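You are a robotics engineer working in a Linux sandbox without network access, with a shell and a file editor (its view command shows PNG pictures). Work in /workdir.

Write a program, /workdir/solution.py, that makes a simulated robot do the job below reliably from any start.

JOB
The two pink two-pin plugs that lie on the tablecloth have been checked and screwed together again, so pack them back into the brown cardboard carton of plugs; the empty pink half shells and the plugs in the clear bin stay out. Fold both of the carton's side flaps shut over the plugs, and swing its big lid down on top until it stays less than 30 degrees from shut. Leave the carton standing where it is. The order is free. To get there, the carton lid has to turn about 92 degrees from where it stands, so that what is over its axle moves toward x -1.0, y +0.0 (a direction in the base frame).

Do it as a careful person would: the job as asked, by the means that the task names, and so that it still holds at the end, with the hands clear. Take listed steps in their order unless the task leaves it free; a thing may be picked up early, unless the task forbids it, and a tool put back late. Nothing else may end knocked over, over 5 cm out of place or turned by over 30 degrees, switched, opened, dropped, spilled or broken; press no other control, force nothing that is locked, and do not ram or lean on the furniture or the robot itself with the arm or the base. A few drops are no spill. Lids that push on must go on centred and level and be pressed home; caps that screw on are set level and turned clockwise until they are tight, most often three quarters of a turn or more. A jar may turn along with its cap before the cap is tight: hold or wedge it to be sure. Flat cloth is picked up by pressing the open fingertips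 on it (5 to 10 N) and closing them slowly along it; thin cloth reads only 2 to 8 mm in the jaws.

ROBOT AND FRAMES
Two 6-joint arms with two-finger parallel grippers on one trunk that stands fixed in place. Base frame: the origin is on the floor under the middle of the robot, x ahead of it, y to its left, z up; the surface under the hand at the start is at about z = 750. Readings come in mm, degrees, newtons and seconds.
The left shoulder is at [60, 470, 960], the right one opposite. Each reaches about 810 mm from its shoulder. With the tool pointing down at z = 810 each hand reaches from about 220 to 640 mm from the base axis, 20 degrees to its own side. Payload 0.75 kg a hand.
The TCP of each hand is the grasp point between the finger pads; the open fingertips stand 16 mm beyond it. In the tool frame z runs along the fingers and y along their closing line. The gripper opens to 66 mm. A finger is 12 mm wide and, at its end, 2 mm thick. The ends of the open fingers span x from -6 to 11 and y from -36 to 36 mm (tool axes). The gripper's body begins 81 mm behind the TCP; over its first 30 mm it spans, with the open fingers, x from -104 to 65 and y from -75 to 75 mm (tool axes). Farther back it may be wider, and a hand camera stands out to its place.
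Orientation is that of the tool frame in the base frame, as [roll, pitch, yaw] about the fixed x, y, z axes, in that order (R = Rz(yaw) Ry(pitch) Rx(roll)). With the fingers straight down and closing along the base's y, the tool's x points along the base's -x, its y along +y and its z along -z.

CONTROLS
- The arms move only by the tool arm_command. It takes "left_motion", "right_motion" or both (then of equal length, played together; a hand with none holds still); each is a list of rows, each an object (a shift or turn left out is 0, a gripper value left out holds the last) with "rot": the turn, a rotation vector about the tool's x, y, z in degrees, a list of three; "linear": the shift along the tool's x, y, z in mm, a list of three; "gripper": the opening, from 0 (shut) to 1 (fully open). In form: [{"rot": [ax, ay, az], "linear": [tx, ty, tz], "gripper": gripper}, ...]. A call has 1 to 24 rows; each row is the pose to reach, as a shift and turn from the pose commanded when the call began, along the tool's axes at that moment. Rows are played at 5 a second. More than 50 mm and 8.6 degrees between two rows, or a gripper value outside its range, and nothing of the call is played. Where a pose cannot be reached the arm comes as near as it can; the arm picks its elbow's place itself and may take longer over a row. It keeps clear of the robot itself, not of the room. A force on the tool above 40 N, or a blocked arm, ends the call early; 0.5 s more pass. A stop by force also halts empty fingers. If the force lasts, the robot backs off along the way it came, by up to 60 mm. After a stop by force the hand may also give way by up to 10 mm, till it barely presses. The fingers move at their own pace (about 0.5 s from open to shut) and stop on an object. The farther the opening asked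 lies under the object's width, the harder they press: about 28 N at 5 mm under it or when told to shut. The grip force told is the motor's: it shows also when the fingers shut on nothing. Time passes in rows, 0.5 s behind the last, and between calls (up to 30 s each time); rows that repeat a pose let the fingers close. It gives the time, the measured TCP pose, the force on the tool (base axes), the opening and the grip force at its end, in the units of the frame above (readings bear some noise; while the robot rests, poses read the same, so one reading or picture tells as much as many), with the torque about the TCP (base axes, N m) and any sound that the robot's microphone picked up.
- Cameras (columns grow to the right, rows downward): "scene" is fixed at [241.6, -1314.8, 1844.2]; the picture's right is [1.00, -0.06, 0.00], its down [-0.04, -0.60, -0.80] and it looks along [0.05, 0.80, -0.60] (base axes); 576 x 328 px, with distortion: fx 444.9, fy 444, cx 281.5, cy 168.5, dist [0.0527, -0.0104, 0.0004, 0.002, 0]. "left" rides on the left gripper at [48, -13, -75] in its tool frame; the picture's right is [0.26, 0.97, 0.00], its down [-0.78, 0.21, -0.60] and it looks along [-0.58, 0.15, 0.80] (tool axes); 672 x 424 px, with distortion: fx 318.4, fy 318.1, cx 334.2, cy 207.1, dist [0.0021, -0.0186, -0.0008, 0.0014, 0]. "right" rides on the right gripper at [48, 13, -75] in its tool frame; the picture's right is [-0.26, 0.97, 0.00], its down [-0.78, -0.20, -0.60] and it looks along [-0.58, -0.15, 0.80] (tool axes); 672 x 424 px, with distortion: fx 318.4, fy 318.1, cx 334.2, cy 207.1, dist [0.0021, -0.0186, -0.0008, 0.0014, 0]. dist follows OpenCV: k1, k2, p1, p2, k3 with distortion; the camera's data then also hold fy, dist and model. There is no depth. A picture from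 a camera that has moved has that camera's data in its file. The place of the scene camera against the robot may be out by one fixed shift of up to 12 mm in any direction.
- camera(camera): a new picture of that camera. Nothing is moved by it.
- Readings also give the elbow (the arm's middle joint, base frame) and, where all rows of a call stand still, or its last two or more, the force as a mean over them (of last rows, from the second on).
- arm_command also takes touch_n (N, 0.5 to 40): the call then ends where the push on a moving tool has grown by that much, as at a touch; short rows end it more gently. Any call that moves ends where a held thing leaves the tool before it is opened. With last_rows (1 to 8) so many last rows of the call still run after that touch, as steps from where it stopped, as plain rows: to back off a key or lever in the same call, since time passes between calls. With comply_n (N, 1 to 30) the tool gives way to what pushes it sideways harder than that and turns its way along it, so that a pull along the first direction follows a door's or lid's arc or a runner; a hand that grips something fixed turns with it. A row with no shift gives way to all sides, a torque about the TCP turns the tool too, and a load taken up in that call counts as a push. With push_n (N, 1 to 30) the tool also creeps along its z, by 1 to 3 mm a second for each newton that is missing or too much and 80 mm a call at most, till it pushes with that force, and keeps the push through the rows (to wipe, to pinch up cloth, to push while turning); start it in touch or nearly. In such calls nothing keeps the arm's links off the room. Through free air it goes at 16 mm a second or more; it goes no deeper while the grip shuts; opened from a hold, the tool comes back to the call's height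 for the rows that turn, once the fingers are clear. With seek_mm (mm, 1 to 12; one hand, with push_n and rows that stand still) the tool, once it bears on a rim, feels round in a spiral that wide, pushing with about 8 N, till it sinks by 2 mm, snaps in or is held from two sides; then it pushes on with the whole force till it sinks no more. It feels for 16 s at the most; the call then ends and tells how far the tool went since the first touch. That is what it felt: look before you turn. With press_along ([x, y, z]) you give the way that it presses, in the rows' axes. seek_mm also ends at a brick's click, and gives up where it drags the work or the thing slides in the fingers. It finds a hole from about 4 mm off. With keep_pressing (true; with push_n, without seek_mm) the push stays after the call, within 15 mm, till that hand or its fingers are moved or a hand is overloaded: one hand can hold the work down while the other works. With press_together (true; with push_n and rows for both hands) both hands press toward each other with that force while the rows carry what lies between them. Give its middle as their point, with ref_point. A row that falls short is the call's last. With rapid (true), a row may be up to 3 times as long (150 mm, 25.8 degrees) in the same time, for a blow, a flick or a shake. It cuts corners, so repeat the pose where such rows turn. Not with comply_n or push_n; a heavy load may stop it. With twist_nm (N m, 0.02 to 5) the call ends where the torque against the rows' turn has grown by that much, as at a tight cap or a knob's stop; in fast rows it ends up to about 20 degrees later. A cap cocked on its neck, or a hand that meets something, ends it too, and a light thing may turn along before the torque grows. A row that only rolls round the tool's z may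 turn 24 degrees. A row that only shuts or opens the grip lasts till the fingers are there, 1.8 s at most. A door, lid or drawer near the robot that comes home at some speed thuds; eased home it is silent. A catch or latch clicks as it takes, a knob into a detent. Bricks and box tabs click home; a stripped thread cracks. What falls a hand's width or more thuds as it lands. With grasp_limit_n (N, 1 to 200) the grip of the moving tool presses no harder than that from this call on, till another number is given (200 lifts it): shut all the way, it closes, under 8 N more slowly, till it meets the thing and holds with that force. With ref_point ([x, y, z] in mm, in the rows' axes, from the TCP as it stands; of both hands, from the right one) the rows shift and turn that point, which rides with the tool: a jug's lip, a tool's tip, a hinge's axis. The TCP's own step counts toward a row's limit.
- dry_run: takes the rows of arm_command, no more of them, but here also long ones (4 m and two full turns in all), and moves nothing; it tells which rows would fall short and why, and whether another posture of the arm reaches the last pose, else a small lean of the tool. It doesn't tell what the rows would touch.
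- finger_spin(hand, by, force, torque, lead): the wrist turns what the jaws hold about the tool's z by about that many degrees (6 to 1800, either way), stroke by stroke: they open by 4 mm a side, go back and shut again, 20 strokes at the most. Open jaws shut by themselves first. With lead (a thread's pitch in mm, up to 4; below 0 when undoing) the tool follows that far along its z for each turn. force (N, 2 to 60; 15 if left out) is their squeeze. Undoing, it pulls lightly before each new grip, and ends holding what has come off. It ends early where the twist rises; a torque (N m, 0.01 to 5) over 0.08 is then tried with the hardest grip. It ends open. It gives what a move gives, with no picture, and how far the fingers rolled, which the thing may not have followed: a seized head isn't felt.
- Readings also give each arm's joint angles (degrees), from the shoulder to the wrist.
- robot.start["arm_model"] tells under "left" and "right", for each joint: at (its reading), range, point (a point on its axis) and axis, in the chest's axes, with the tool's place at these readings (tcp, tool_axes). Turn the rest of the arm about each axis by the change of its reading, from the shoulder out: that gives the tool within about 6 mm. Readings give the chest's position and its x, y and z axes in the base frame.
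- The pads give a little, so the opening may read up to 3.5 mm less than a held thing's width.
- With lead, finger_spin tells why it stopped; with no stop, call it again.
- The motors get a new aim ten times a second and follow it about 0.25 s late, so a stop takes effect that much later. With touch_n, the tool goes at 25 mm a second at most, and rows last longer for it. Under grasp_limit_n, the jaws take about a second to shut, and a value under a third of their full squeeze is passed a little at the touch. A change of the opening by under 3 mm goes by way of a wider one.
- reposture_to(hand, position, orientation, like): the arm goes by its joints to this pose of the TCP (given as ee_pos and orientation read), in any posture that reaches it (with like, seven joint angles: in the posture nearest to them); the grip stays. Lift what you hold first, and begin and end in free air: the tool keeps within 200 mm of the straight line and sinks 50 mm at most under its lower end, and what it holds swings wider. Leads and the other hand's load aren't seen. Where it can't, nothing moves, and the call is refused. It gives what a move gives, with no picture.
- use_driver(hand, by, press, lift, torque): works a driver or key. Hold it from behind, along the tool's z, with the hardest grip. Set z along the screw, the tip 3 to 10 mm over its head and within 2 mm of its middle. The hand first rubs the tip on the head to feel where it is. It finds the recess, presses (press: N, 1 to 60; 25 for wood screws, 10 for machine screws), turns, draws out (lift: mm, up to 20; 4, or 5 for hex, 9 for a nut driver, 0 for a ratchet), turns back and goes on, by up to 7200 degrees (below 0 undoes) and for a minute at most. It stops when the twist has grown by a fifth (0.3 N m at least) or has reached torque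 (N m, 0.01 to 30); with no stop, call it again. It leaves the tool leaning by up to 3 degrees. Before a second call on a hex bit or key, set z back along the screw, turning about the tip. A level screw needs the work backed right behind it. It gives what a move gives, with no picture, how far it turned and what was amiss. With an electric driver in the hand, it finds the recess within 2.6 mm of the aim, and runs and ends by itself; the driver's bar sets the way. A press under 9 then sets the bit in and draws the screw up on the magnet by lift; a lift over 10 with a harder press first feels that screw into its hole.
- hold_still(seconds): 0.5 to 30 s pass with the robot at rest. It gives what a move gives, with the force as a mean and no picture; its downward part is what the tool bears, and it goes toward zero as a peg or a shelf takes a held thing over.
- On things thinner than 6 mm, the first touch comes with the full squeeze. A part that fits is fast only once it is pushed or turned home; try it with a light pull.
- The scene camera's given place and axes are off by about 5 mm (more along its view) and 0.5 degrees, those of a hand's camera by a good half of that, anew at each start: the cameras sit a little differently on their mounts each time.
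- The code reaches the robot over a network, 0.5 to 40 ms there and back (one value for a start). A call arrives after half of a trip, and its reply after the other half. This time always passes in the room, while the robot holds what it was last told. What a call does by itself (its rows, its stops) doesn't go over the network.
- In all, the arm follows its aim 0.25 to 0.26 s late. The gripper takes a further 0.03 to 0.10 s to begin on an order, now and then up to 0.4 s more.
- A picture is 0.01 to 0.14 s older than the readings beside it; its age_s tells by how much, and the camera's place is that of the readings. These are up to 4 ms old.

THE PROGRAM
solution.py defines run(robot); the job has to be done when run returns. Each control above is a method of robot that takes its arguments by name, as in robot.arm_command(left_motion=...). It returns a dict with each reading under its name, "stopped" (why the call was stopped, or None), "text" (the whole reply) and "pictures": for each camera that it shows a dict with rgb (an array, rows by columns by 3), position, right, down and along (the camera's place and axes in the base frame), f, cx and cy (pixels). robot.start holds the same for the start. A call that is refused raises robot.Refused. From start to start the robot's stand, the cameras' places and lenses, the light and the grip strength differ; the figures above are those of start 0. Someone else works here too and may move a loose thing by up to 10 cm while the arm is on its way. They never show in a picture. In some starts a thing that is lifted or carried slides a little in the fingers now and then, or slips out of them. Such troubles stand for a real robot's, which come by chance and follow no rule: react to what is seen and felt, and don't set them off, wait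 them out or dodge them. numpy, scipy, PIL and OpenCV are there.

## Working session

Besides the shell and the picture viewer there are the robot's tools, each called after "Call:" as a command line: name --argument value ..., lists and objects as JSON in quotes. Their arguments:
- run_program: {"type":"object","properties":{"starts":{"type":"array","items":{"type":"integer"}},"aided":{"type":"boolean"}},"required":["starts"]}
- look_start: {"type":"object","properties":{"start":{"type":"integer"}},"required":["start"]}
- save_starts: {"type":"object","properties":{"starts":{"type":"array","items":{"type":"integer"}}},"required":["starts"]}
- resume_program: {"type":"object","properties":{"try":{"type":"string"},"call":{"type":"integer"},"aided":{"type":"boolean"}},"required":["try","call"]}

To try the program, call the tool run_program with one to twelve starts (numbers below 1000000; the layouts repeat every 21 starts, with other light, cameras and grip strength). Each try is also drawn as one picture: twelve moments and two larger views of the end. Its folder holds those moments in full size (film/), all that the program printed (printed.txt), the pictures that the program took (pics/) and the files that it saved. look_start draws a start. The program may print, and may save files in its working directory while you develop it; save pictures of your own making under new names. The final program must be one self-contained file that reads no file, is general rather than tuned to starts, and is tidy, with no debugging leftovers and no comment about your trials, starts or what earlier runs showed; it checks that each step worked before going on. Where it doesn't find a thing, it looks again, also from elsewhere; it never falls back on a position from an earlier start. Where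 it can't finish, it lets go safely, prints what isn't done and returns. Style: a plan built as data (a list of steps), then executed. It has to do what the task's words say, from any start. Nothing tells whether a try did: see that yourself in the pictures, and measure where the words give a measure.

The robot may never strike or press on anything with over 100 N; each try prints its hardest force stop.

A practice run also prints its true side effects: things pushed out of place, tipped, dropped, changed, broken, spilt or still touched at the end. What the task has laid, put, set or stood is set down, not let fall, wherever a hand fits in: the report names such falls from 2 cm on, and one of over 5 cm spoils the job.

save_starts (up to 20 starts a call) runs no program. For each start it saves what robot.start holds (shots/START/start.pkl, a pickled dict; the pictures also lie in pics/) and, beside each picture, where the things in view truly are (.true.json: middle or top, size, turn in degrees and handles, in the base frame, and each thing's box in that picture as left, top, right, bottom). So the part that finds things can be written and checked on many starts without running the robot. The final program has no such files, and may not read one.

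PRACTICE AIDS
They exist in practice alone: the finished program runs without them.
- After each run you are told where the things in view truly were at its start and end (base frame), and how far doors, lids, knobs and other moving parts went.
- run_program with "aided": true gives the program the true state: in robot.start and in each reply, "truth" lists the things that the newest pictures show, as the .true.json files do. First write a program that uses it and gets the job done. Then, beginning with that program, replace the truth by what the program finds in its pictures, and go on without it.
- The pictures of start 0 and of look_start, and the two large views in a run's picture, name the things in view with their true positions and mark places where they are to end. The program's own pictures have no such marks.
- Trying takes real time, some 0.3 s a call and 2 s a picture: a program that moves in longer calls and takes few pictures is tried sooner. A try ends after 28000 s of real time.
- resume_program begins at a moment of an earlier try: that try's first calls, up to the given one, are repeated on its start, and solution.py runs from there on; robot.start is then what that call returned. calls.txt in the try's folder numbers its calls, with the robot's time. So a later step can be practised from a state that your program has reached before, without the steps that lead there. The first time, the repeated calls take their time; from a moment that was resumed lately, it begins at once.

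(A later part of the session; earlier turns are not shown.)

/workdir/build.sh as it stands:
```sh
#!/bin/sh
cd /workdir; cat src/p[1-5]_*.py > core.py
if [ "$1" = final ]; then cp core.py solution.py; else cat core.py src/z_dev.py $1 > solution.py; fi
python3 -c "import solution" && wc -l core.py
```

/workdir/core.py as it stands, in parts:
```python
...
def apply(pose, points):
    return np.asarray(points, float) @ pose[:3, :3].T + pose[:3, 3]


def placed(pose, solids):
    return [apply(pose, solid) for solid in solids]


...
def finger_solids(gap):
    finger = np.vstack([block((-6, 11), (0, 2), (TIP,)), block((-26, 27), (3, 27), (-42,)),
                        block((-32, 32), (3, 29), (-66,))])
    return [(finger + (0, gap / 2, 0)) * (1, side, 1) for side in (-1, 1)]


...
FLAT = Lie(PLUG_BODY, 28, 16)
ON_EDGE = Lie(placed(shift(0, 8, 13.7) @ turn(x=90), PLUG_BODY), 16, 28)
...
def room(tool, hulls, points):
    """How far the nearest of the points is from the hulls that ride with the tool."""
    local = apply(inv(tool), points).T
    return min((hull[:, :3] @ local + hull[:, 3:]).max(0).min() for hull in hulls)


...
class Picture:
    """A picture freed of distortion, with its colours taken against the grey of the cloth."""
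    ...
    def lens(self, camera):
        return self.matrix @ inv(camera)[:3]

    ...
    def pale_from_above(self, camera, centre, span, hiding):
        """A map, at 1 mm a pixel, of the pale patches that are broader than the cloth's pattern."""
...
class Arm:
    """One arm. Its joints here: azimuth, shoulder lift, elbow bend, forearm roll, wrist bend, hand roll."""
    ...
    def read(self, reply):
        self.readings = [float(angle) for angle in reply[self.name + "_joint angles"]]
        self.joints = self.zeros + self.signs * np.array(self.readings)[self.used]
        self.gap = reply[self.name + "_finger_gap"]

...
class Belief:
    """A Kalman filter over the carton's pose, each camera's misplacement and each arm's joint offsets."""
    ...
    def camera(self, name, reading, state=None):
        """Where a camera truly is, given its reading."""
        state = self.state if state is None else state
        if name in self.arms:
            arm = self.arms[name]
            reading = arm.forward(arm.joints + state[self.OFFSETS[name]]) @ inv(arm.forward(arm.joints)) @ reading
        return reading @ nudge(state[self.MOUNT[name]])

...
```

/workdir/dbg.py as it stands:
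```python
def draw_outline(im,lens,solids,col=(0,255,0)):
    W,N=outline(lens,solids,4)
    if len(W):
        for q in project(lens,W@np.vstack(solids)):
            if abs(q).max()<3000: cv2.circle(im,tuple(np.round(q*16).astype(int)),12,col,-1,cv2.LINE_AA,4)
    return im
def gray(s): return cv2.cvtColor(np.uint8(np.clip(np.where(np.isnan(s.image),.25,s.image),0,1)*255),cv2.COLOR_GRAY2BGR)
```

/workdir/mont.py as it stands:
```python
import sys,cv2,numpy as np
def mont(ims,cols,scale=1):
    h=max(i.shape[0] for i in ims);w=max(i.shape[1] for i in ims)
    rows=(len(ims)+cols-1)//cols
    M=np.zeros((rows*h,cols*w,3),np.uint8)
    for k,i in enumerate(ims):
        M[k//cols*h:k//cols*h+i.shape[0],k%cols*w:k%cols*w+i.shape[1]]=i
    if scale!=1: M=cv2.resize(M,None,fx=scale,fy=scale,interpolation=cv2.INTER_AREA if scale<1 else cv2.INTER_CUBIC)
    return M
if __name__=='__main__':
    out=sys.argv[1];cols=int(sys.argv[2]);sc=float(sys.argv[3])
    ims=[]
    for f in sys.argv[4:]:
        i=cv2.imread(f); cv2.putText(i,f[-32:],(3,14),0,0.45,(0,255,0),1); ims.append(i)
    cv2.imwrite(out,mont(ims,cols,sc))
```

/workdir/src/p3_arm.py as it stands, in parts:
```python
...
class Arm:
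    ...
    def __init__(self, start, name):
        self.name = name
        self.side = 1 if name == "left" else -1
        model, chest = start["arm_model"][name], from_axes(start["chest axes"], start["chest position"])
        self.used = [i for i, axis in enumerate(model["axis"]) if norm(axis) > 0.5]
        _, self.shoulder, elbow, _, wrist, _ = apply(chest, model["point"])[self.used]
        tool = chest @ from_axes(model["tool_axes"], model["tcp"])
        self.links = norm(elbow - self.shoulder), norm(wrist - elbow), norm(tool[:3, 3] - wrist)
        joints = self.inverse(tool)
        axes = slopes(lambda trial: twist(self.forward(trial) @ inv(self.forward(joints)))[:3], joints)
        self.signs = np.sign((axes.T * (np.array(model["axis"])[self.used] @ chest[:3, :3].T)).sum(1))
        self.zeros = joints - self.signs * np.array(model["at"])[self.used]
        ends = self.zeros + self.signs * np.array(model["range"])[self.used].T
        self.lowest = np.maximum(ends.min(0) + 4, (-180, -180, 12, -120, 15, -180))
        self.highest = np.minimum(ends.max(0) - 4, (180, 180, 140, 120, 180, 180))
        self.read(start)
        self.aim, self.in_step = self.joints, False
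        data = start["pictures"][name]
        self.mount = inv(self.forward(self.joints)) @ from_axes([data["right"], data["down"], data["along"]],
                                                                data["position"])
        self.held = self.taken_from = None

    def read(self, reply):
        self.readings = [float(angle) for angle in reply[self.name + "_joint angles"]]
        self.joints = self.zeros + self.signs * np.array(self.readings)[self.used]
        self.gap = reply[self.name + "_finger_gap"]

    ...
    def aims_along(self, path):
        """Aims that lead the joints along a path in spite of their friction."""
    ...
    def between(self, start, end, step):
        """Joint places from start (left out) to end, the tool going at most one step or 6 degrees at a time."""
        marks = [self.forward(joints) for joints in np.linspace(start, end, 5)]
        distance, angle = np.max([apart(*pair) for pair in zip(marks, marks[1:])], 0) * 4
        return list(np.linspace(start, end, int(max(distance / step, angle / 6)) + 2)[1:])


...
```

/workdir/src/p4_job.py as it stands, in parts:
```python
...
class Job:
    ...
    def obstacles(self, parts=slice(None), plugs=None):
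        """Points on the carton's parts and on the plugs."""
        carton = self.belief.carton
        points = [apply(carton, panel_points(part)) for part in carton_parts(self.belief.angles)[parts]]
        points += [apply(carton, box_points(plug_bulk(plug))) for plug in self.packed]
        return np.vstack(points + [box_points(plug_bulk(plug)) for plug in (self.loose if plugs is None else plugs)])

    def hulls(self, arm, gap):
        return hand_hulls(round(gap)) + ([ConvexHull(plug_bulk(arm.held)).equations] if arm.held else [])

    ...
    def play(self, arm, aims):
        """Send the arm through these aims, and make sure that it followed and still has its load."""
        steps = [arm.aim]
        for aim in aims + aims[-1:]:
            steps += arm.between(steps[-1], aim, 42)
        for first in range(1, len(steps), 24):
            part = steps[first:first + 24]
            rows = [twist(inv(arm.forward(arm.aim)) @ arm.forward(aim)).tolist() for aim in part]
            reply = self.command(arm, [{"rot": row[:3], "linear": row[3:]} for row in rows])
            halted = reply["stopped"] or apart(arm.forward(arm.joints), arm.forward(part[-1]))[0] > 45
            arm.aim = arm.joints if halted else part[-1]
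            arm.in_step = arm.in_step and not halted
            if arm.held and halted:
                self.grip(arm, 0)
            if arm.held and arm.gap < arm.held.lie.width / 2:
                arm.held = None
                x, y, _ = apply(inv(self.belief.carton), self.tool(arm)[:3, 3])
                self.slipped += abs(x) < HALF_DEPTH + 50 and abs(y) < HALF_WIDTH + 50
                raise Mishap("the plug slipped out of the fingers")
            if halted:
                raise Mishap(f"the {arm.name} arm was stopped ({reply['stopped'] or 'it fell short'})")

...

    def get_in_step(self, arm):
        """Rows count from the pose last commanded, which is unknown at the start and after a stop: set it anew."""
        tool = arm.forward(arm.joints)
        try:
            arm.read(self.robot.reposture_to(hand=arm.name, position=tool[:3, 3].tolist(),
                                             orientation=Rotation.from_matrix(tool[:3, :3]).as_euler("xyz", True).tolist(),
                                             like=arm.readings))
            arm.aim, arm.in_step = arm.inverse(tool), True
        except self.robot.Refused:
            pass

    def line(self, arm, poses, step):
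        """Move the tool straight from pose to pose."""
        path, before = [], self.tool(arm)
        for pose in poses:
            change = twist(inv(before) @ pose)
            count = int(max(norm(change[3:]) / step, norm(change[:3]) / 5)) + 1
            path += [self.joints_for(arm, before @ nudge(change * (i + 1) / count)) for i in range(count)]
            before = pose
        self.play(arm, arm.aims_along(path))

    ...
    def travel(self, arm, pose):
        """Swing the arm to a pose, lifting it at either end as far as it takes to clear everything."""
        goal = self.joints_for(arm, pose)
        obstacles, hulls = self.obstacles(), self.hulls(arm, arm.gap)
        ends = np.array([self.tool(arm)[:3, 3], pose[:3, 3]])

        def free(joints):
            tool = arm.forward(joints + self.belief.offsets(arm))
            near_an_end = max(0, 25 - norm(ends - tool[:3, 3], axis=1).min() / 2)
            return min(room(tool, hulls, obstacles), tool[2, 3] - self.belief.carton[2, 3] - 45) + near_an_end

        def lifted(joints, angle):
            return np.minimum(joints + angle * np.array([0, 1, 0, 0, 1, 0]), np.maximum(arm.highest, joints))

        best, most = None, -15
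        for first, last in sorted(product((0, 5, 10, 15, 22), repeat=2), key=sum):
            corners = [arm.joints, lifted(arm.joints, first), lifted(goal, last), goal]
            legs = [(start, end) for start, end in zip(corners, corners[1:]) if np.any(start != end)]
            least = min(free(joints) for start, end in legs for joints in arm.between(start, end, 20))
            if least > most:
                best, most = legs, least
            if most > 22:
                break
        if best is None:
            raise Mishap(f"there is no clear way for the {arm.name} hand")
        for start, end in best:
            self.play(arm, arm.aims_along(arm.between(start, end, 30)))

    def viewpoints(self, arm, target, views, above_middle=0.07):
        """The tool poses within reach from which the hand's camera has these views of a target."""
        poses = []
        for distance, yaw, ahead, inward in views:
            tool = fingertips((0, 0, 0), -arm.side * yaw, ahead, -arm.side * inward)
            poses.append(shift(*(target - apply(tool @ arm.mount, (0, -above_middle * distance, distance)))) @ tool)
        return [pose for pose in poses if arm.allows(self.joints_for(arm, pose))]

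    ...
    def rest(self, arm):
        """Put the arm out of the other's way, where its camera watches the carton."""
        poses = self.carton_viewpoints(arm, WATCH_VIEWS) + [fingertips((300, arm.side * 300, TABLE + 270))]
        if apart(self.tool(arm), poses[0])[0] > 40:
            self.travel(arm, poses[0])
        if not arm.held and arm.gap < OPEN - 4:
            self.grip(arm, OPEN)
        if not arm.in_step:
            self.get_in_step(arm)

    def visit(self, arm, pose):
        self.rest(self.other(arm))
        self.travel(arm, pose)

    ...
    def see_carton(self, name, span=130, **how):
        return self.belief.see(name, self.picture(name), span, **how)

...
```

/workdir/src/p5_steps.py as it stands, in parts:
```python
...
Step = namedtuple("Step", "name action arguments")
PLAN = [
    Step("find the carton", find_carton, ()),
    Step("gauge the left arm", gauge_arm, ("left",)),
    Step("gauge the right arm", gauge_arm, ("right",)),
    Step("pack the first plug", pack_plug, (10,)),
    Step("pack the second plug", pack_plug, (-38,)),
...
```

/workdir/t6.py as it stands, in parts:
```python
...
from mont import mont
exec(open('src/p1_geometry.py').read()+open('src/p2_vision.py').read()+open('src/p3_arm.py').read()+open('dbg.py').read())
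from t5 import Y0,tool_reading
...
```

```bash
cd /workdir; cut -c1-230 runs/008_start4/notes.txt
```

```text
== find the carton
      truth {'narrow': 103.2, 'wide f': 105.4, 'lid': 106.6, 'lock t': 165.1}[[510.0, 0.0, 843.0]][([350.0, -222.0, 762.0], 0.0, 0)]
#1 see scene still q0.86 n136 [0.4 0.4] C [439.4 -16.3 749.9  -0.5] fit [105.  105.1 107.8] off  
#2 t1 sync right [-0.0, -0.1, -0.0, 0.0, 0.0, 0.1]
#3 t4 travel left tip [ 286.   166.1 1059.1] err [0.5 1.2 0.8] q [-51  84  83  -4  78   8] F [9.6, -12.2, 7.4]
#4 t5 sync left [-0.0, 0.0, 0.1, -0.0, 0.1, 0.1]
== gauge the left arm
#5 t6 travel left tip [ 285.7  165.1 1053. ] err [ 0.3 -0.  -5.2] q [-52  83  83  -3  78   8] F [-5.2, 9.3, -5.7]
#6 see left still q0.98 n221 [1.5 0. ] C [444.5  -8.9 750.1  -0.8] fit [104.3 105.1 106.8] off [-0.4 -0.1  0.  -0.4 -0.5 -0.3] {'worked': None}
#7 t8 travel left tip [343.5  62.6 978.4] err [-1.9  0.8 -9.9] q [-54  53  54  -2  86  -8] F [-11.7, 18.2, -6.5]
#8 see left still q0.93 n284 [2.1 1.2] C [446.8  -3.4 749.8  -0.6] fit [104.  106.  105.3] off [-0.9 -0.1 -0.1  0.5 -0.2 -1.3] {'worked': None}
      truth {'narrow': 103.2, 'wide f': 105.4, 'lid': 106.6, 'lock t': 165.1}[[510.0, 0.0, 843.0]][]
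#9 t11 travel left tip [286.8 -14.4 936.3] err [ -0.7   2.4 -12.8] q [-71  51  63  17  67 -77] F [1.8, -3.8, 6.5]
#10 see left still q0.93 n287 [1.9 1.4] C [445.9  -3.6 750.   -0.5] fit [100.6 104.4 106.1] off [-1.   0.  -0.1  0.7 -0.3 -1.6] {'worked': None}
      truth {'narrow': 103.2, 'wide f': 105.4, 'lid': 106.6, 'lock t': 165.1}[[510.0, 0.0, 843.0]][([350.0, -222.0, 762.0], 0.0, 0)]
#11 t15 travel left tip [412.6 152.7 954.3] err [ -1.4   0.4 -12.2] q [-36  60  72 -13  71  58] F [14.2, -12.0, -0.1]
#12 see left still q0.88 n232 [3.4 1.8] C [447.6  -2.8 750.3  -0.6] fit [102.  104.4 106.9] off [-1.1  0.   0.   1.  -0.2 -1.8] {'worked': None}
== gauge the right arm
#13 t17 travel left tip [ 295.   179.1 1051.8] err [ 1.5  0.4 -6.8] q [-48  84  84  -5  79  13] F [10.1, -9.8, 4.0]
      truth {'narrow': 103.2, 'wide f': 105.4, 'lid': 106.6, 'lock t': 165.1}[[510.0, 0.0, 843.0]][([350.0, -222.0, 762.0], 0.0, 0), ([450.0, -222.0, 762.0], 0.0, 0)]
#14 t20 travel right tip [ 295.5 -184.  1051. ] err [ 0.6 -0.5 -6.1] q [ 48  85  85   4  78 -12] F [10.3, 11.2, 6.6]
#15 see right still q0.98 n235 [4.7 1.9] C [448.4  -3.2 750.   -0.3] fit [102.  106.4 106.6] off [ 0.3  0.2 -0.3  2.  -2.2  4. ] {'worked': None}
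      truth {'narrow': 103.2, 'wide f': 105.4, 'lid': 106.6, 'lock t': 165.1}[[510.0, 0.0, 843.0]][]
#16 t22 travel right tip [349.4 -74.1 977.6] err [-1.2 -0.6 -8.8] q [52 54 57  1 87  3] F [-12.2, -16.2, -6.1]
      truth {'narrow': 103.2, 'wide f': 105.4, 'lid': 106.6, 'lock t': 165.1}[[510.0, 0.0, 843.0]][([350.0, -222.0, 762.0], 0.0, 0)]
#17 see right still q0.98 n267 [1.5 1.3] C [449.4  -2.8 749.9  -0.2] fit [ 99.6 107.9 105.3] off [ 0.6 -0.  -0.4  1.7 -2.3  4.5] {'worked': None}
#18 t25 travel right tip [289.8   8.  938.1] err [-1.8 -1.9 -9.7] q [ 70  52  64 -19  68  73] F [1.0, 3.9, 5.9]
      truth {'narrow': 103.2, 'wide f': 105.4, 'lid': 106.6, 'lock t': 165.1}[[510.0, 0.0, 843.0]][]
#19 see right still q0.90 n261 [1.1 0.6] C [449.2  -2.8 749.9  -0.2] fit [100.9 107.9 105.5] off [ 0.4  0.  -0.4  2.  -2.   4.2] {'worked': None}
      truth {'narrow': 103.2, 'wide f': 105.4, 'lid': 106.6, 'lock t': 165.1}[[510.0, 0.0, 843.0]][([450.0, -222.0, 762.0], 0.0, 0), ([350.0, -222.0, 762.0], 0.0, 0)]
#20 t29 travel right tip [ 415.8 -160.4  953.2] err [ -2.3  -3.2 -11.7] q [ 35  60  73  11  73 -62] F [16.2, 10.6, 1.0]
#21 see right still q0.84 n223 [2.1 0.8] C [451.   -1.7 749.8   0. ] fit [100.9 106.2 107.9] off [ 0.4  0.  -0.2  1.8 -2.2  4.1] {'worked': None}
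== pack the first plug
      truth {'narrow': 103.2, 'wide f': 105.4, 'lid': 106.6, 'lock t': 165.1}[[510.0, 0.0, 843.0]][([350.0, -222.0, 762.0], 0.0, 0), ([450.0, -222.0, 762.0], 0.0, 0)]
#22 t33 travel right tip [ 259.2 -233.5  994.1] err [-0.8 -0.2 -3.4] q [50 87 97 -2 82 26] F [9.2, 9.4, 1.2]
#23 plugs [(0.7, 16, [349, -223], 87), (0.69, 16, [446, -224], 90)]
choose right cost 0.0 gap 66 room 31.9 tip(C) [-101.  -208.5    4. ] z [0.02, 0.31, -0.95] bend 110
#24 t37 travel right tip [ 343.3 -261.5  817. ] err [-4.  -2.6 -5.1] q [ 27  68 115  24  40 -84] F [4.0, 2.3, 6.4]
#25 plugs [(0.66, 28, [352, -218], 90)]
choose right cost 0.0 gap 66 room 27.2 tip(C) [ -98.7 -202.9    4. ] z [0.0, 0.31, -0.95] bend 108
#26 t38 travel right tip [ 349.2 -253.6  816.9] err [-3.  -0.4 -5.3] q [ 27  66 113  24  41 -87] F [-10.4, -5.5, 1.6]
#27 plugs [(0.16, 28, [466, -222], 21), (0.67, 28, [352, -218], 90)]
#28 t40 line right tip [ 349.4 -206.4  778.3] err [-2.1 -1.2 -5.5] q [ 34  57 109  27  35 -83] F [-9.0, -7.6, 5.4]
#30 t42 settle right tip [ 351.3 -205.5  783.5] err [-0.5 -0.5 -0.4] q [ 34  58 109  27  35 -83] F [-1.6, 0.4, -8.9]
#31 t44 line right tip [ 347.3 -207.9  752.7] err [-4.2 -2.6 -1.1] q [ 34  53 109  30  31 -88] F [-3.6, -5.7, 19.6]
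#33 t46 settle right tip [ 348.1 -207.1  752.5] err [-3.5 -2.  -1.4] q [ 34  53 109  31  31 -89] F [-16.2, -18.8, 29.8]
  #34 STOP stopped in row 1 (right hand): the force on the tool passed its limit at 61 N (the readings are from after the stop); the commanded pose is now the measured one []
      truth {'narrow': 103.2, 'wide f': 105.4, 'lid': 106.6, 'lock t': 165.1}[[510.0, 0.0, 843.0]][([344.0, -220.0, 762.0], -4.0, 0), ([450.0, -222.0, 762.0], 0.0, 0)]
#34 grip right 0 -> 61.0
#35 grip right 66 -> 65.9
#36 t49 line right tip [ 337.8 -212.7  782. ] err [-13.2  -7.2  -1.7] q [ 34  59 110  26  37 -83] F [-2.4, 0.6, -9.5]
PRINT pack the first plug: the fingers did not close on the plug's sides
#37 t53 travel right tip [ 217.8 -236.3 1004. ] err [-2.5 -6.5  6.4] q [ 55  91 100  -1  85  29] F [0.9, 1.5, -8.7]
#38 plugs [(0.65, 16, [447, -225], 90), (0.7, 16, [343, -223], 84)]
choose right cost 0.0 gap 66 room 34.3 tip(C) [-106.5 -208.     4. ] z [0.03, 0.31, -0.95] bend 112
#39 t57 travel right tip [ 327.4 -265.5  822.1] err [-11.3  -7.3  -0. ] q [ 27  70 118  23  41 -81] F [2.2, 1.7, 7.0]
#40 plugs [(0.67, 28, [346, -216], 87)]
choose right cost 0.0 gap 66 room 27.1 tip(C) [-104.  -201.4    4. ] z [0.02, 0.31, -0.95] bend 110
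#41 t58 travel right tip [ 334.1 -257.   822.3] err [-9.8 -5.3  0.2] q [ 28  69 116  23  41 -83] F [-10.8, -5.9, 1.7]
#42 plugs [(0.14, 28, [467, -223], 21), (0.68, 28, [347, -213], 87)]
#43 t60 line right tip [ 331.8 -206.3  782.8] err [-14.7  -6.2  -0.9] q [ 35  59 111  25  36 -79] F [-8.4, -7.4, 4.7]
#44 t61 settle right tip [ 347.  -199.6  782.5] err [-0.1  0.2 -1.3] q [ 35  58 109  26  33 -79] F [-10.2, -5.4, 4.5]
#45 t63 line right tip [ 332.4 -208.7  753.1] err [-14.1  -8.6  -0.7] q [ 35  55 111  30  31 -84] F [1.5, 1.4, 9.2]
  #47 STOP stopped in row 2 (right hand): the force on the tool passed its limit at 40 N (the readings are from after the stop); the commanded pose is now the measured one []
PRINT pack the first plug: the right arm was stopped (stopped in row 2 (right hand): the force on the tool passed its limit at 40 N (the readings are from after the stop); the commanded pose is now the measured one)
#49 t70 travel right tip [ 214.8 -226.1  998.1] err [-0.9 -2.   0.6] q [ 57  92 102  -2  82  33] F [1.9, 1.1, -9.9]
#50 plugs [(0.64, 16, [446, -225], 90), (0.7, 16, [343, -223], 84)]
choose right cost 0.0 gap 66 room 34.2 tip(C) [-106.5 -207.9    4. ] z [0.03, 0.31, -0.95] bend 112
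#51 t74 travel right tip [ 339.9 -257.5  820.4] err [ 0.3  0.3 -1.8] q [ 28  70 117  25  37 -81] F [2.4, 1.1, 6.3]
#52 plugs [(0.67, 28, [346, -212], 87)]
choose right cost 0.0 gap 66 room 27.4 tip(C) [-104.1 -197.6    4. ] z [0.02, 0.31, -0.95] bend 109
#53 t76 travel right tip [ 345.6 -246.3  822.4] err [1.1 1.4 0.2] q [ 29  68 114  25  39 -83] F [-10.3, -6.4, 0.5]
#54 plugs [(0.16, 28, [460, -221], -9), (0.68, 28, [347, -211], 87)]
#55 t77 line right tip [ 348.4 -197.3  783.8] err [ 1.1  1.1 -0.1] q [ 35  58 109  27  33 -79] F [-8.7, -6.5, 4.6]
#56 t78 settle right tip [ 348.  -198.8  782.7] err [ 0.8 -0.3 -1.1] q [ 35  58 109  26  33 -78] F [-2.5, -1.7, -8.5]
#57 t80 line right tip [ 347.  -197.4  754.6] err [-0.3  1.   0.7] q [ 36  54 110  31  28 -83] F [3.8, 1.8, 5.2]
#57 t80 settle right tip [ 347.  -197.4  754.6] err [-0.3  1.   0.7] q [ 36  54 110  31  28 -83] F [3.8, 1.8, 5.2]
      truth {'narrow': 103.2, 'wide f': 105.4, 'lid': 106.6, 'lock t': 165.1}[[510.0, 0.0, 843.0]][([341.0, -220.0, 762.0], -1.0, 2), ([450.0, -222.0, 762.0], 0.0, 0)]
#58 grip right 0 -> 27.1
      truth {'narrow': 103.2, 'wide f': 105.4, 'lid': 106.6, 'lock t': 165.1}[[510.0, 0.0, 843.0]][([343.0, -222.0, 792.0], -1.0, 2), ([450.0, -222.0, 762.0], 0.0, 0)]
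#59 t83 line right tip [ 348.4 -199.2  783.3] err [ 1.2 -0.7 -0.5] q [ 35  58 109  26  33 -79] F [-3.0, -1.5, -9.5]
choose right cost 2.6 gap 37 room 11.4 tip(C) [ 0.7 10.2 60.7] z [0.43, 0.0, -0.91] bend 37
      truth {'narrow': 103.2, 'wide f': 105.4, 'lid': 106.6, 'lock t': 165.1}[[510.0, 0.0, 843.0]][([301.0, -220.0, 929.0], 7.0, 7), ([450.0, -222.0, 762.0], 0.0, 0)]
      truth {'narrow': 103.2, 'wide f': 105.4, 'lid': 106.6, 'lock t': 165.1}[[510.0, 0.0, 843.0]][([375.0, -8.0, 935.0], -88.0, 8)]
      truth {'narrow': 103.2, 'wide f': 105.4, 'lid': 106.6, 'lock t': 165.1}[[510.0, 0.0, 843.0]][([379.0, 3.0, 888.0], -87.0, 8)]
#62 t92 travel right tip [399.8   7.4 880.9] err [-1.9 -1.1 -1.6] q [ 62  36  49 -26  69  65] F [-9.6, -18.3, 0.5]
#63 see left still q0.89 n204 [0.2 0.2] C [451.   -1.7 749.8   0. ] fit [101.8 106.2 106.8] off [-0.8 -0.1 -0.1  1.  -0.3 -2.1] {'learn': False}
      truth {'narrow': 103.2, 'wide f': 105.4, 'lid': 106.6, 'lock t': 165.1}[[510.0, 0.0, 843.0]][([430.0, 3.0, 875.0], -87.0, 8)]
#64 t93 line right tip [450.6   8.2 867.2] err [-1.2 -0.3 -3.4] q [ 58  29  38 -25  71  59] F [-15.6, -24.6, -0.6]
      truth {'narrow': 103.2, 'wide f': 105.4, 'lid': 106.6, 'lock t': 165.1}[[510.0, 0.0, 843.0]][([431.0, 4.0, 879.0], -87.0, 8)]
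      truth {'narrow': 103.2, 'wide f': 105.4, 'lid': 106.6, 'lock t': 165.1}[[510.0, 0.0, 843.0]][([431.0, 3.0, 878.0], -87.0, 7)]
#66 t95 settle right tip [451.3   8.1 869.7] err [-0.3 -0.4 -0.8] q [ 57  29  37 -24  72  58] F [10.7, 17.1, 2.3]
      truth {'narrow': 103.2, 'wide f': 105.4, 'lid': 106.6, 'lock t': 165.1}[[510.0, 0.0, 843.0]][([432.0, 2.0, 818.0], -87.0, 8)]
#67 t98 line right tip [453.8   6.6 810.1] err [ 2.1 -2.   2.6] q [ 57  25  42 -26  64  62] F [1.1, 3.9, 9.7]
      truth {'narrow': 103.2, 'wide f': 105.4, 'lid': 106.6, 'lock t': 165.1}[[510.0, 0.0, 843.0]][([433.0, 3.0, 814.0], -87.0, 0)]
#68 grip right 37 -> 37.2
      truth {'narrow': 103.2, 'wide f': 105.4, 'lid': 106.6, 'lock t': 165.1}[[510.0, 0.0, 843.0]][([433.0, 2.0, 815.0], -87.0, 0)]
#69 t101 line right tip [451.7   6.7 860.6] err [ 0.  -1.7 -9.9] q [ 57  28  38 -25  71  59] F [-0.8, -2.5, -9.0]
== pack the second plug
      truth {'narrow': 103.2, 'wide f': 105.4, 'lid': 106.6, 'lock t': 165.1}[[510.0, 0.0, 843.0]][([450.0, -222.0, 762.0], 0.0, 0), ([433.0, 2.0, 815.0], -87.0, 0)]
#70 t104 travel right tip [ 312.8 -238.   996.8] err [-2.1 -1.3 -0.7] q [42 81 91 -2 82 18] F [10.6, 10.9, 1.2]
#71 plugs [(0.26, 28, [688, -241], -144), (0.7, 28, [450, -221], 90)]
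choose right cost 0.0 gap 66 room 27.9 tip(C) [  -1.5 -206.4    4. ] z [0.0, 0.31, -0.95] bend 88
#72 t108 travel right tip [ 449.9 -255.2  821.2] err [ 0.2  1.4 -1. ] q [ 20  54  92  21  50 -88] F [3.2, 1.1, 6.2]
#73 grip right 66 -> 66.1
#74 plugs [(0.71, 28, [452, -217], 90)]
#75 t111 line right tip [ 451.6 -202.5  784.7] err [0.1 1.5 0.8] q [ 27  46  87  22  47 -84] F [-12.5, -7.2, 4.5]
#76 t112 settle right tip [ 452.1 -203.5  783.2] err [ 0.5  0.6 -0.6] q [ 27  46  87  21  46 -83] F [12.9, 6.4, -4.2]
#77 t114 line right tip [ 451.2 -203.4  753.7] err [-0.2  0.6 -0.2] q [ 27  43  87  24  43 -86] F [0.8, 0.0, 5.6]
#77 t114 settle right tip [ 451.2 -203.4  753.7] err [-0.2  0.6 -0.2] q [ 27  43  87  24  43 -86] F [0.8, 0.0, 5.6]
      truth {'narrow': 103.2, 'wide f': 105.4, 'lid': 106.6, 'lock t': 165.1}[[510.0, 0.0, 843.0]][([447.0, -221.0, 762.0], 0.0, 0), ([433.0, 2.0, 815.0], -87.0, 0)]
#78 grip right 0 -> 27.1
      truth {'narrow': 103.2, 'wide f': 105.4, 'lid': 106.6, 'lock t': 165.1}[[510.0, 0.0, 843.0]][([448.0, -220.0, 790.0], 0.0, 0), ([433.0, 2.0, 815.0], -87.0, 0)]
#79 t116 line right tip [ 451.8 -203.3  779.9] err [ 0.3  0.9 -3.9] q [ 27  46  86  21  46 -83] F [0.7, -1.2, -9.2]
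choose right cost 2.1 gap 37 room 4.9 tip(C) [ -5.7 -43.9  60.3] z [0.43, 0.0, -0.9] bend 60
      truth {'narrow': 103.2, 'wide f': 105.4, 'lid': 106.6, 'lock t': 165.1}[[510.0, 0.0, 843.0]][([401.0, -224.0, 954.0], 7.0, 4), ([433.0, 2.0, 815.0], -87.0, 0)]
      truth {'narrow': 103.2, 'wide f': 105.4, 'lid': 106.6, 'lock t': 165.1}[[510.0, 0.0, 843.0]][([374.0, -62.0, 933.0], -91.0, 9), ([433.0, 2.0, 815.0], -87.0, 0)]
      truth {'narrow': 103.2, 'wide f': 105.4, 'lid': 106.6, 'lock t': 165.1}[[510.0, 0.0, 843.0]][([380.0, -48.0, 892.0], -89.0, 7), ([433.0, 2.0, 815.0], -87.0, 0)]
#82 t125 travel right tip [395.1 -43.9 882.5] err [-0.2  1.6  0.4] q [ 60  47  68 -28  61  67] F [-7.9, -10.3, 1.6]
#83 see left still q0.94 n216 [0.4 0.3] C [451.   -1.7 749.8   0. ] fit [102.2 106.2 107. ] off [-0.8 -0.1 -0.1  1.  -0.3 -2.1] {'learn': False}
      truth {'narrow': 103.2, 'wide f': 105.4, 'lid': 106.6, 'lock t': 165.1}[[510.0, 0.0, 843.0]][([429.0, -51.0, 879.0], -89.0, 7), ([433.0, 2.0, 815.0], -87.0, 0)]
#84 t126 line right tip [444.4 -46.7 869.5] err [-0.9 -1.2 -0.6] q [ 55  41  60 -26  61  61] F [-11.9, -16.2, 0.4]
      truth {'narrow': 103.2, 'wide f': 105.4, 'lid': 106.6, 'lock t': 165.1}[[510.0, 0.0, 843.0]][([431.0, -49.0, 879.0], -89.0, 7), ([433.0, 2.0, 815.0], -87.0, 0)]
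#85 t127 settle right tip [445.6 -44.7 869.8] err [ 0.3  0.9 -0.3] q [ 55  41  59 -26  61  61] F [-11.0, -15.1, -0.7]
      truth {'narrow': 103.2, 'wide f': 105.4, 'lid': 106.6, 'lock t': 165.1}[[510.0, 0.0, 843.0]][([430.0, -51.0, 817.0], -89.0, 7), ([433.0, 2.0, 815.0], -87.0, 0)]
#86 t130 line right tip [446.4 -46.8 808.1] err [ 1.  -1.2  1. ] q [ 55  36  63 -29  53  65] F [1.4, 3.3, 7.6]
      truth {'narrow': 119.6, 'wide f': 105.4, 'lid': 106.6, 'lock t': 165.1}[[509.0, -1.0, 843.0]][([431.0, -52.0, 815.0], -90.0, 0), ([432.0, 1.0, 815.0], -87.0, 0)]
#87 grip right 37 -> 37.1
      truth {'narrow': 119.6, 'wide f': 105.4, 'lid': 106.6, 'lock t': 165.1}[[509.0, -1.0, 843.0]][([431.0, -53.0, 815.0], -90.0, 0), ([432.0, 1.0, 815.0], -87.0, 0)]
#88 t133 line right tip [444.2 -47.1 861.8] err [-1.1 -1.4 -8.3] q [ 55  40  60 -26  61  61] F [0.3, -1.4, -9.0]
== fold the narrow flap
choose right cost 1.4 gap 0 room 14.0 tip(C) [-20.  -64.5  83. ] z [0.14, 0.26, -0.96] bend 70
#89 grip right 0 -> 0.2
#92 t141 travel right tip [ 430.3 -140.   917.3] err [-0.9 -0.8  0.5] q [ 39  60  79   6  57 -58] F [-11.3, -7.8, -0.2]
#93 see left still q0.90 n210 [3.1 0.5] C [451.   -1.7 749.8   0. ] fit [105.6 106.2 107.1] off [-0.8 -0.1 -0.1  1.  -0.3 -2.1] {'learn': False}
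#94 t143 line right tip [ 431.3 -140.3  871.4] err [ 0.2 -1.1 -0.5] q [ 38  56  83   7  50 -59] F [2.3, 2.2, 6.9]
  #95 STOP None ['heard: thud']
      truth {'narrow': -0.0, 'wide f': 105.4, 'lid': 106.7, 'lock t': 165.1}[[510.0, 0.0, 843.0]][([432.0, -51.0, 815.0], -90.0, 0), ([433.0, 2.0, 815.0], -87.0, 0)]
#95 t147 line right tip [431.3 -64.6 843.7] err [ 0.1  1.4 10.8] q [ 45  45  71   4  50 -51] F [-4.6, -5.5, 17.1]
      truth {'narrow': -0.0, 'wide f': 105.4, 'lid': 106.7, 'lock t': 165.1}[[510.0, 1.0, 843.0]][([432.0, -51.0, 815.0], -90.0, 0), ([433.0, 2.0, 815.0], -86.0, 0)]
#96 t149 line right tip [430.1 -67.4 886.3] err [-0.9 -1.  -6.4] q [ 45  48  67   3  58 -50] F [-0.8, -1.1, -8.9]
#97 t152 travel right tip [ 295.9 -183.5 1055.3] err [-2.7 -1.3 -1.3] q [ 48  85  85   2  80 -16] F [9.4, 7.8, 1.9]
#98 grip right 66 -> 66.2
#99 t154 sync right [0.0, 0.0, -0.0, -0.0, 0.1, 0.1]
#100 t155 travel right tip [ 299.8 -182.2 1050.3] err [ 1.5  0.1 -6.3] q [ 47  84  85   2  80 -16] F [-9.8, -7.7, -7.9]
#101 see right still q0.98 n235 [2.9 0.7] C [451.5  -1.4 749.7   0.1] fit [  0.  107.6 106.5] off [ 0.3 -0.  -0.2  1.9 -2.3  4. ] {'worked': 0}
== fold the wide flap
choose left cost 1.2 gap 0 room 29.5 tip(C) [-9.  64.5 83. ] z [0.31, -0.25, -0.92] bend 74
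#102 grip left 0 -> 0.0
      truth {'narrow': -0.0, 'wide f': 105.4, 'lid': 106.7, 'lock t': 165.1}[[510.0, 1.0, 843.0]][([433.0, 2.0, 815.0], -86.0, 0)]
#103 t158 travel left tip [440.9 137.3 902.6] err [ -1.    0.9 -13.9] q [-41  60  84   2  45  47] F [-9.4, 7.5, 0.5]
#104 see right still q0.98 n237 [2.  0.3] C [451.5  -1.4 749.7   0.1] fit [  0.  107.9 106.4] off [ 0.3 -0.  -0.2  1.9 -2.3  4. ] {'learn': False}
#105 t160 line left tip [440.7 140.6 856.1] err [ -1.2   4.2 -15.4] q [-41  56  88   2  37  46] F [1.5, -3.7, 5.4]
  #106 STOP None ['heard: thud']
      truth {'narrow': -0.0, 'wide f': -0.0, 'lid': 106.7, 'lock t': 165.1}[[514.0, -6.0, 843.0]][([437.0, -3.0, 815.0], -87.0, 0)]
#106 t165 line left tip [448.1  65.5 845.1] err [ 5.4  2.5 12.2] q [-47  47  75   6  38  37] F [-5.3, 10.1, 27.9]
#107 t166 line left tip [440.6  66.9 872.5] err [ -1.4   3.4 -19.9] q [-47  49  71   4  47  39] F [-0.4, 1.8, -9.1]
      truth {'narrow': -0.0, 'wide f': -0.0, 'lid': 106.7, 'lock t': 165.1}[[514.0, -6.0, 843.0]][([436.0, -57.0, 815.0], -91.0, 0), ([437.0, -3.0, 815.0], -87.0, 0)]
#108 t169 travel left tip [ 297.7  179.  1047.8] err [  0.3  -1.2 -10.2] q [-48  84  84  -5  78  14] F [10.4, -10.9, 4.0]
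#109 grip left 66 -> 65.7
#110 t172 travel left tip [ 299.5  179.9 1051. ] err [ 2.  -0.2 -7. ] q [-48  84  84  -5  79  14] F [-2.3, 1.4, -8.6]
#111 see left still q0.99 n228 [10.2  0. ] C [451.7  -1.6 749.9   0.2] fit [  0.    0.  106.2] off [-0.7 -0.  -0.2  1.  -0.1 -2.1] {'worked': 1}
== shut the lid
choose right cost 18.5 gap 0 room 12.0 tip(C) [-20.9 -30.  106. ] z [0.09, 0.57, -0.82] bend 26
#112 grip right 0 -> 0.0
#113 t177 travel right tip [560.4 -58.2 950. ] err [  0.4  -1.6 -14.3] q [ 31  29  26  26  75 -65] F [-22.8, -12.5, -2.9]
#114 see left still q0.98 n228 [6.5 0. ] C [451.7  -1.6 749.9   0.2] fit [  0.   0. 106.] off [-0.7 -0.  -0.2  1.  -0.1 -2.1] {'learn': False}
      truth {'narrow': -0.0, 'wide f': -0.0, 'lid': 93.4, 'lock t': 165.1}[[514.0, -6.0, 843.0]][([436.0, -57.0, 815.0], -91.0, 0), ([437.0, -3.0, 815.0], -87.0, 0)]
#115 t179 line right tip [554.8 -33.1 886.7] err [ -5.   -1.5 -17.4] q [ 33  24  29  26  68 -66] F [-6.8, -4.1, 3.8]
      truth {'narrow': -0.0, 'wide f': -0.0, 'lid': 13.3, 'lock t': 165.1}[[514.0, -6.0, 843.0]][([436.0, -57.0, 815.0], -91.0, 0), ([437.0, -3.0, 815.0], -87.0, 0)]
      truth {'narrow': -0.0, 'wide f': -0.0, 'lid': 13.0, 'lock t': 165.1}[[514.0, -5.0, 843.0]][([436.0, -56.0, 815.0], -91.0, 0), ([437.0, -3.0, 815.0], -87.0, 0)]
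#117 t186 line right tip [439.3 -34.7 868. ] err [ 8.1 -3.2 11.8] q [ 41  47  76  35  40 -76] F [6.5, -3.5, 22.7]
      truth {'narrow': -0.0, 'wide f': -0.0, 'lid': 13.3, 'lock t': 165.1}[[514.0, -5.0, 843.0]][([436.0, -56.0, 815.0], -91.0, 0), ([437.0, -3.0, 815.0], -87.0, 0)]
#118 t187 line right tip [428.3 -32.5 899.3] err [ -2.2  -0.5 -16.4] q [ 42  50  72  29  47 -68] F [-0.8, -0.9, -9.9]
#119 t190 travel right tip [ 299.7 -181.9 1050. ] err [ 0.7  0.5 -6.7] q [ 48  84  85   2  80 -16] F [9.9, 10.3, 3.8]
#120 grip right 66 -> 66.1
#121 t192 travel right tip [ 300.  -182.3 1052.3] err [ 1.1  0.  -4.4] q [ 47  84  84   2  81 -16] F [-2.8, 0.7, -8.4]
#122 see right still q0.98 n178 [4.9 0.1] C [452.   -1.5 749.9   0.3] fit [ 0.   0.  15.4] off [ 0.2 -0.  -0.2  2.  -2.4  3.8] {'worked': 2}
== move the hands clear
PRINT Done: both plugs are packed, the flaps are folded and the lid is shut.
```

View /workdir/runs/008_start4/film.png

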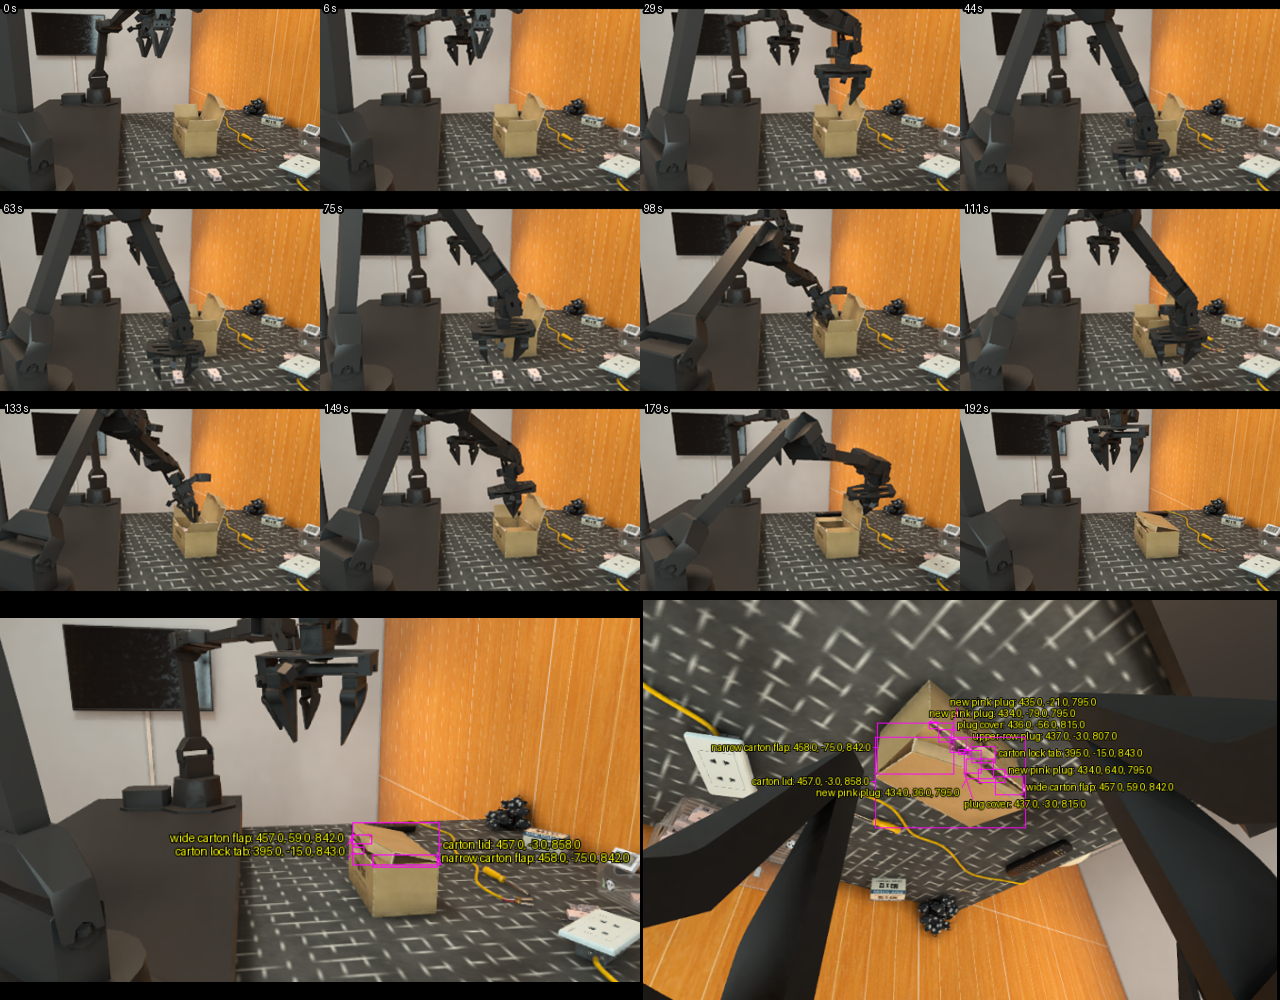

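```bash
cd /workdir; cat > rp.py <<'E'
"""replay helpers"""
import pickle,sys,glob
from mont import mont
exec(open('core.py').read()+open('dbg.py').read())
np.set_printoptions(precision=1,suppress=True,linewidth=200)
def Y0(s):
    s%=21
    return -50 if s in(0,3,6,9,12) else 0 if s in(1,4,7,10,13,15) else 50
def walk(run):
    log=pickle.load(open(run+'/log.pkl','rb'));st=log[0][2]
    arms={h:Arm(st,h) for h in('left','right')};B=Belief(arms,(400,0))
    for i,(name,kw,r) in enumerate(log):
        if isinstance(r,str): continue
        if name!='camera':
            for a in arms.values(): a.read(r)
        if 'state' in kw: B.state=kw['state']
        if 'angles' in kw: B.angles=kw['angles']
        yield i,name,kw,r,arms,B
def pic(kw,r,arms):
    c=kw['camera']
    return Picture(r['pictures'][c],[] if c=='scene' else placed(inv(arms[c].mount),finger_solids(arms[c].gap)))
def yaw(T): return round(float(np.degrees(np.arctan2(T[1,0],T[0,0]))))
E
cat > t7.py <<'E'
from rp import *
ims=[]
run=sys.argv[1];sel=[int(a) for a in sys.argv[2:]]
for i,name,kw,r,arms,B in walk(run):
    if 'found' in kw and i in sel:
        p=pic(kw,r,arms);cam=B.camera(kw['camera'],p.reading);im=r['pictures'][kw['camera']]['rgb'][:,:,::-1].copy()
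        c=np.r_[kw['centre'][:2],B.state[2]]
        sg=p.pale_from_above(cam,c+(0,0,16),106,[]);g=gray(sg)
        for q,T,w in kw['found']:
            S=placed(T,(FLAT if w==28 else ON_EDGE).solids);draw_outline(im,p.lens(cam),S);draw_outline(g,sg.lens,S,(0,0,255))
        ims.append(np.hstack([im[:,120:550],cv2.resize(g,(424,424))]))
cv2.imwrite('v/a.png',mont(ims,2))
E
python3 t7.py runs/008_start4 23 27 54 74
```

```text
(no output)
```

View /workdir/v/a.png

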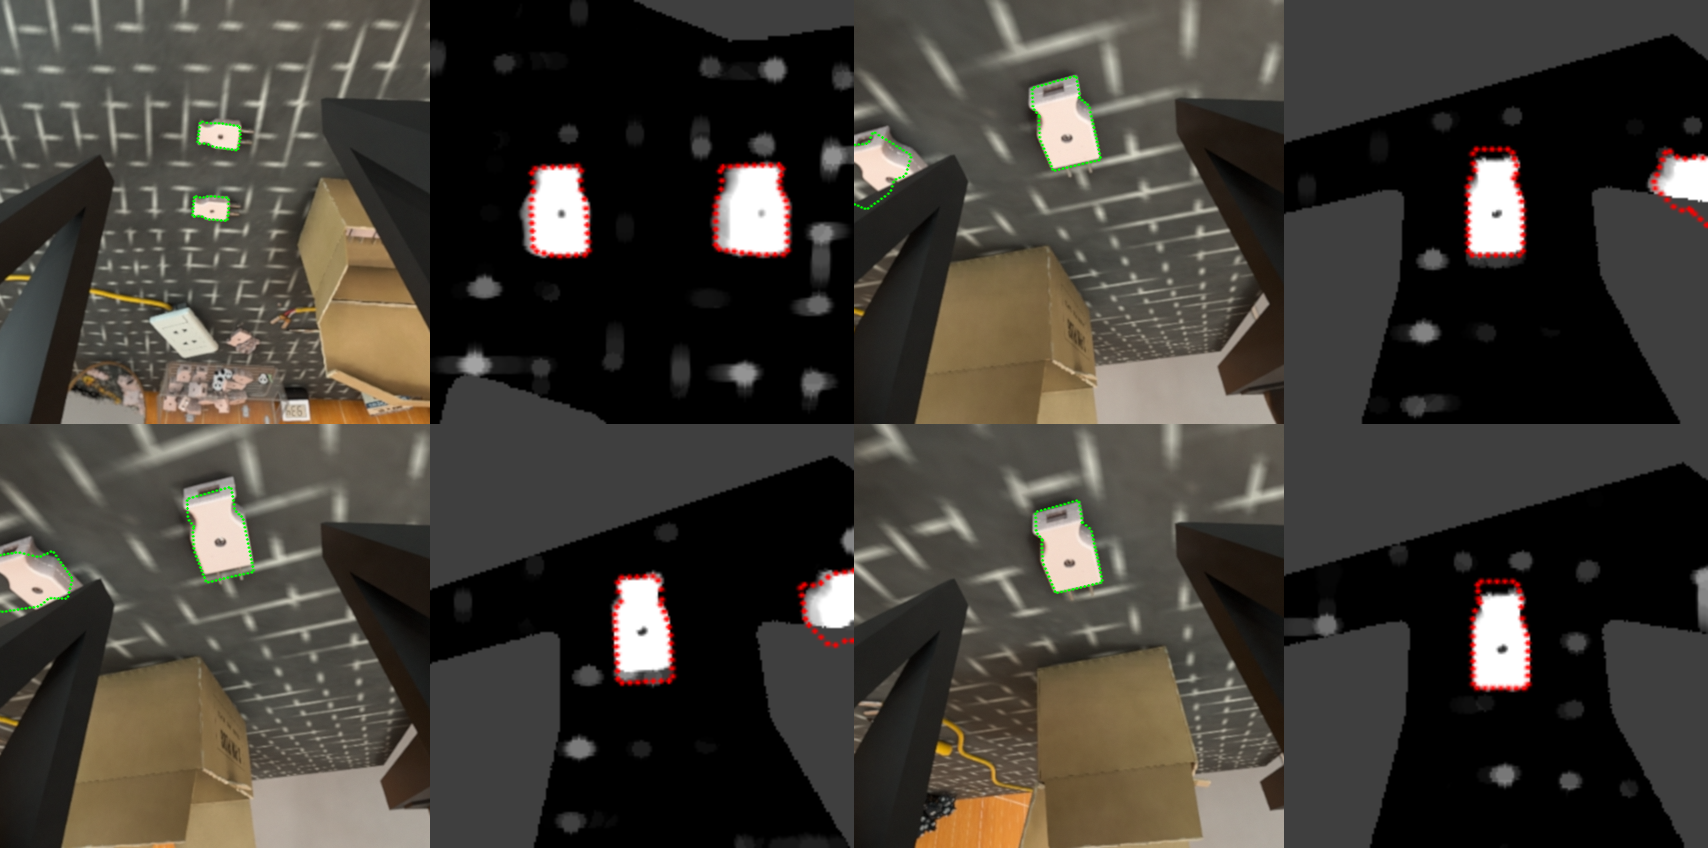

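```bash
cd /workdir; python3 - <<'E'
def sub(f,a,b):
    s=open(f).read(); assert a in s,(f,a); open(f,'w').write(s.replace(a,b))
f='src/p4_job.py'
s=open(f).read(); a=s.index('    def get_in_step'); b=s.index('    def line(')
open(f,'w').write(s[:a]+s[b:])
sub(f,'''        if not arm.in_step:
            self.get_in_step(arm)
''','')
sub(f,'''            arm.in_step = arm.in_step and not halted
''','')
sub(f,'''            self.play(arm, arm.aims_along(arm.between(start, end, 30)))
''','''            self.play(arm, arm.aims_along(arm.between(start, end, 30)))
        arm.aim = arm.aim + (arm.joints - goal) / 2      # rows are relative, so a steady miss is an error of the aim
''')
f='src/p3_arm.py'
sub(f,'self.aim, self.in_step = self.joints, False','self.aim = self.joints')
sub(f,'''        self.readings = [float(angle) for angle in reply[self.name + "_joint angles"]]
        self.joints = self.zeros + self.signs * np.array(self.readings)[self.used]
''','''        self.joints = self.zeros + self.signs * np.array(reply[self.name + "_joint angles"])[self.used]
''')
s=open('src/z_dev.py').read(); s='\n'.join(l for l in s.split('\n') if 'get_in_step' not in l); open('src/z_dev.py','w').write(s)
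E
cat > x1.py <<'E'
def many(job,name):
    arm=job.arms[name];rng=np.random.default_rng(5);n=0
    while n<36:
        v=(rng.uniform(230,340),rng.uniform(-10,110),rng.uniform(-15,35),rng.uniform(-15,35))
        P=job.viewpoints(arm,apply(job.belief.carton,(0,0,80)),[v],rng.uniform(0,.2))
        if not P or room(P[0],job.hulls(arm,66),job.obstacles())<40 or P[0][2,3]<820: continue
        job.visit(arm,P[0]);job.see_carton(name);n+=1
PLAN[3:-1]=[Step('r',many,('right',))]
del PLAN[1]
E
./build.sh x1.py
```

```text
957 core.py
```

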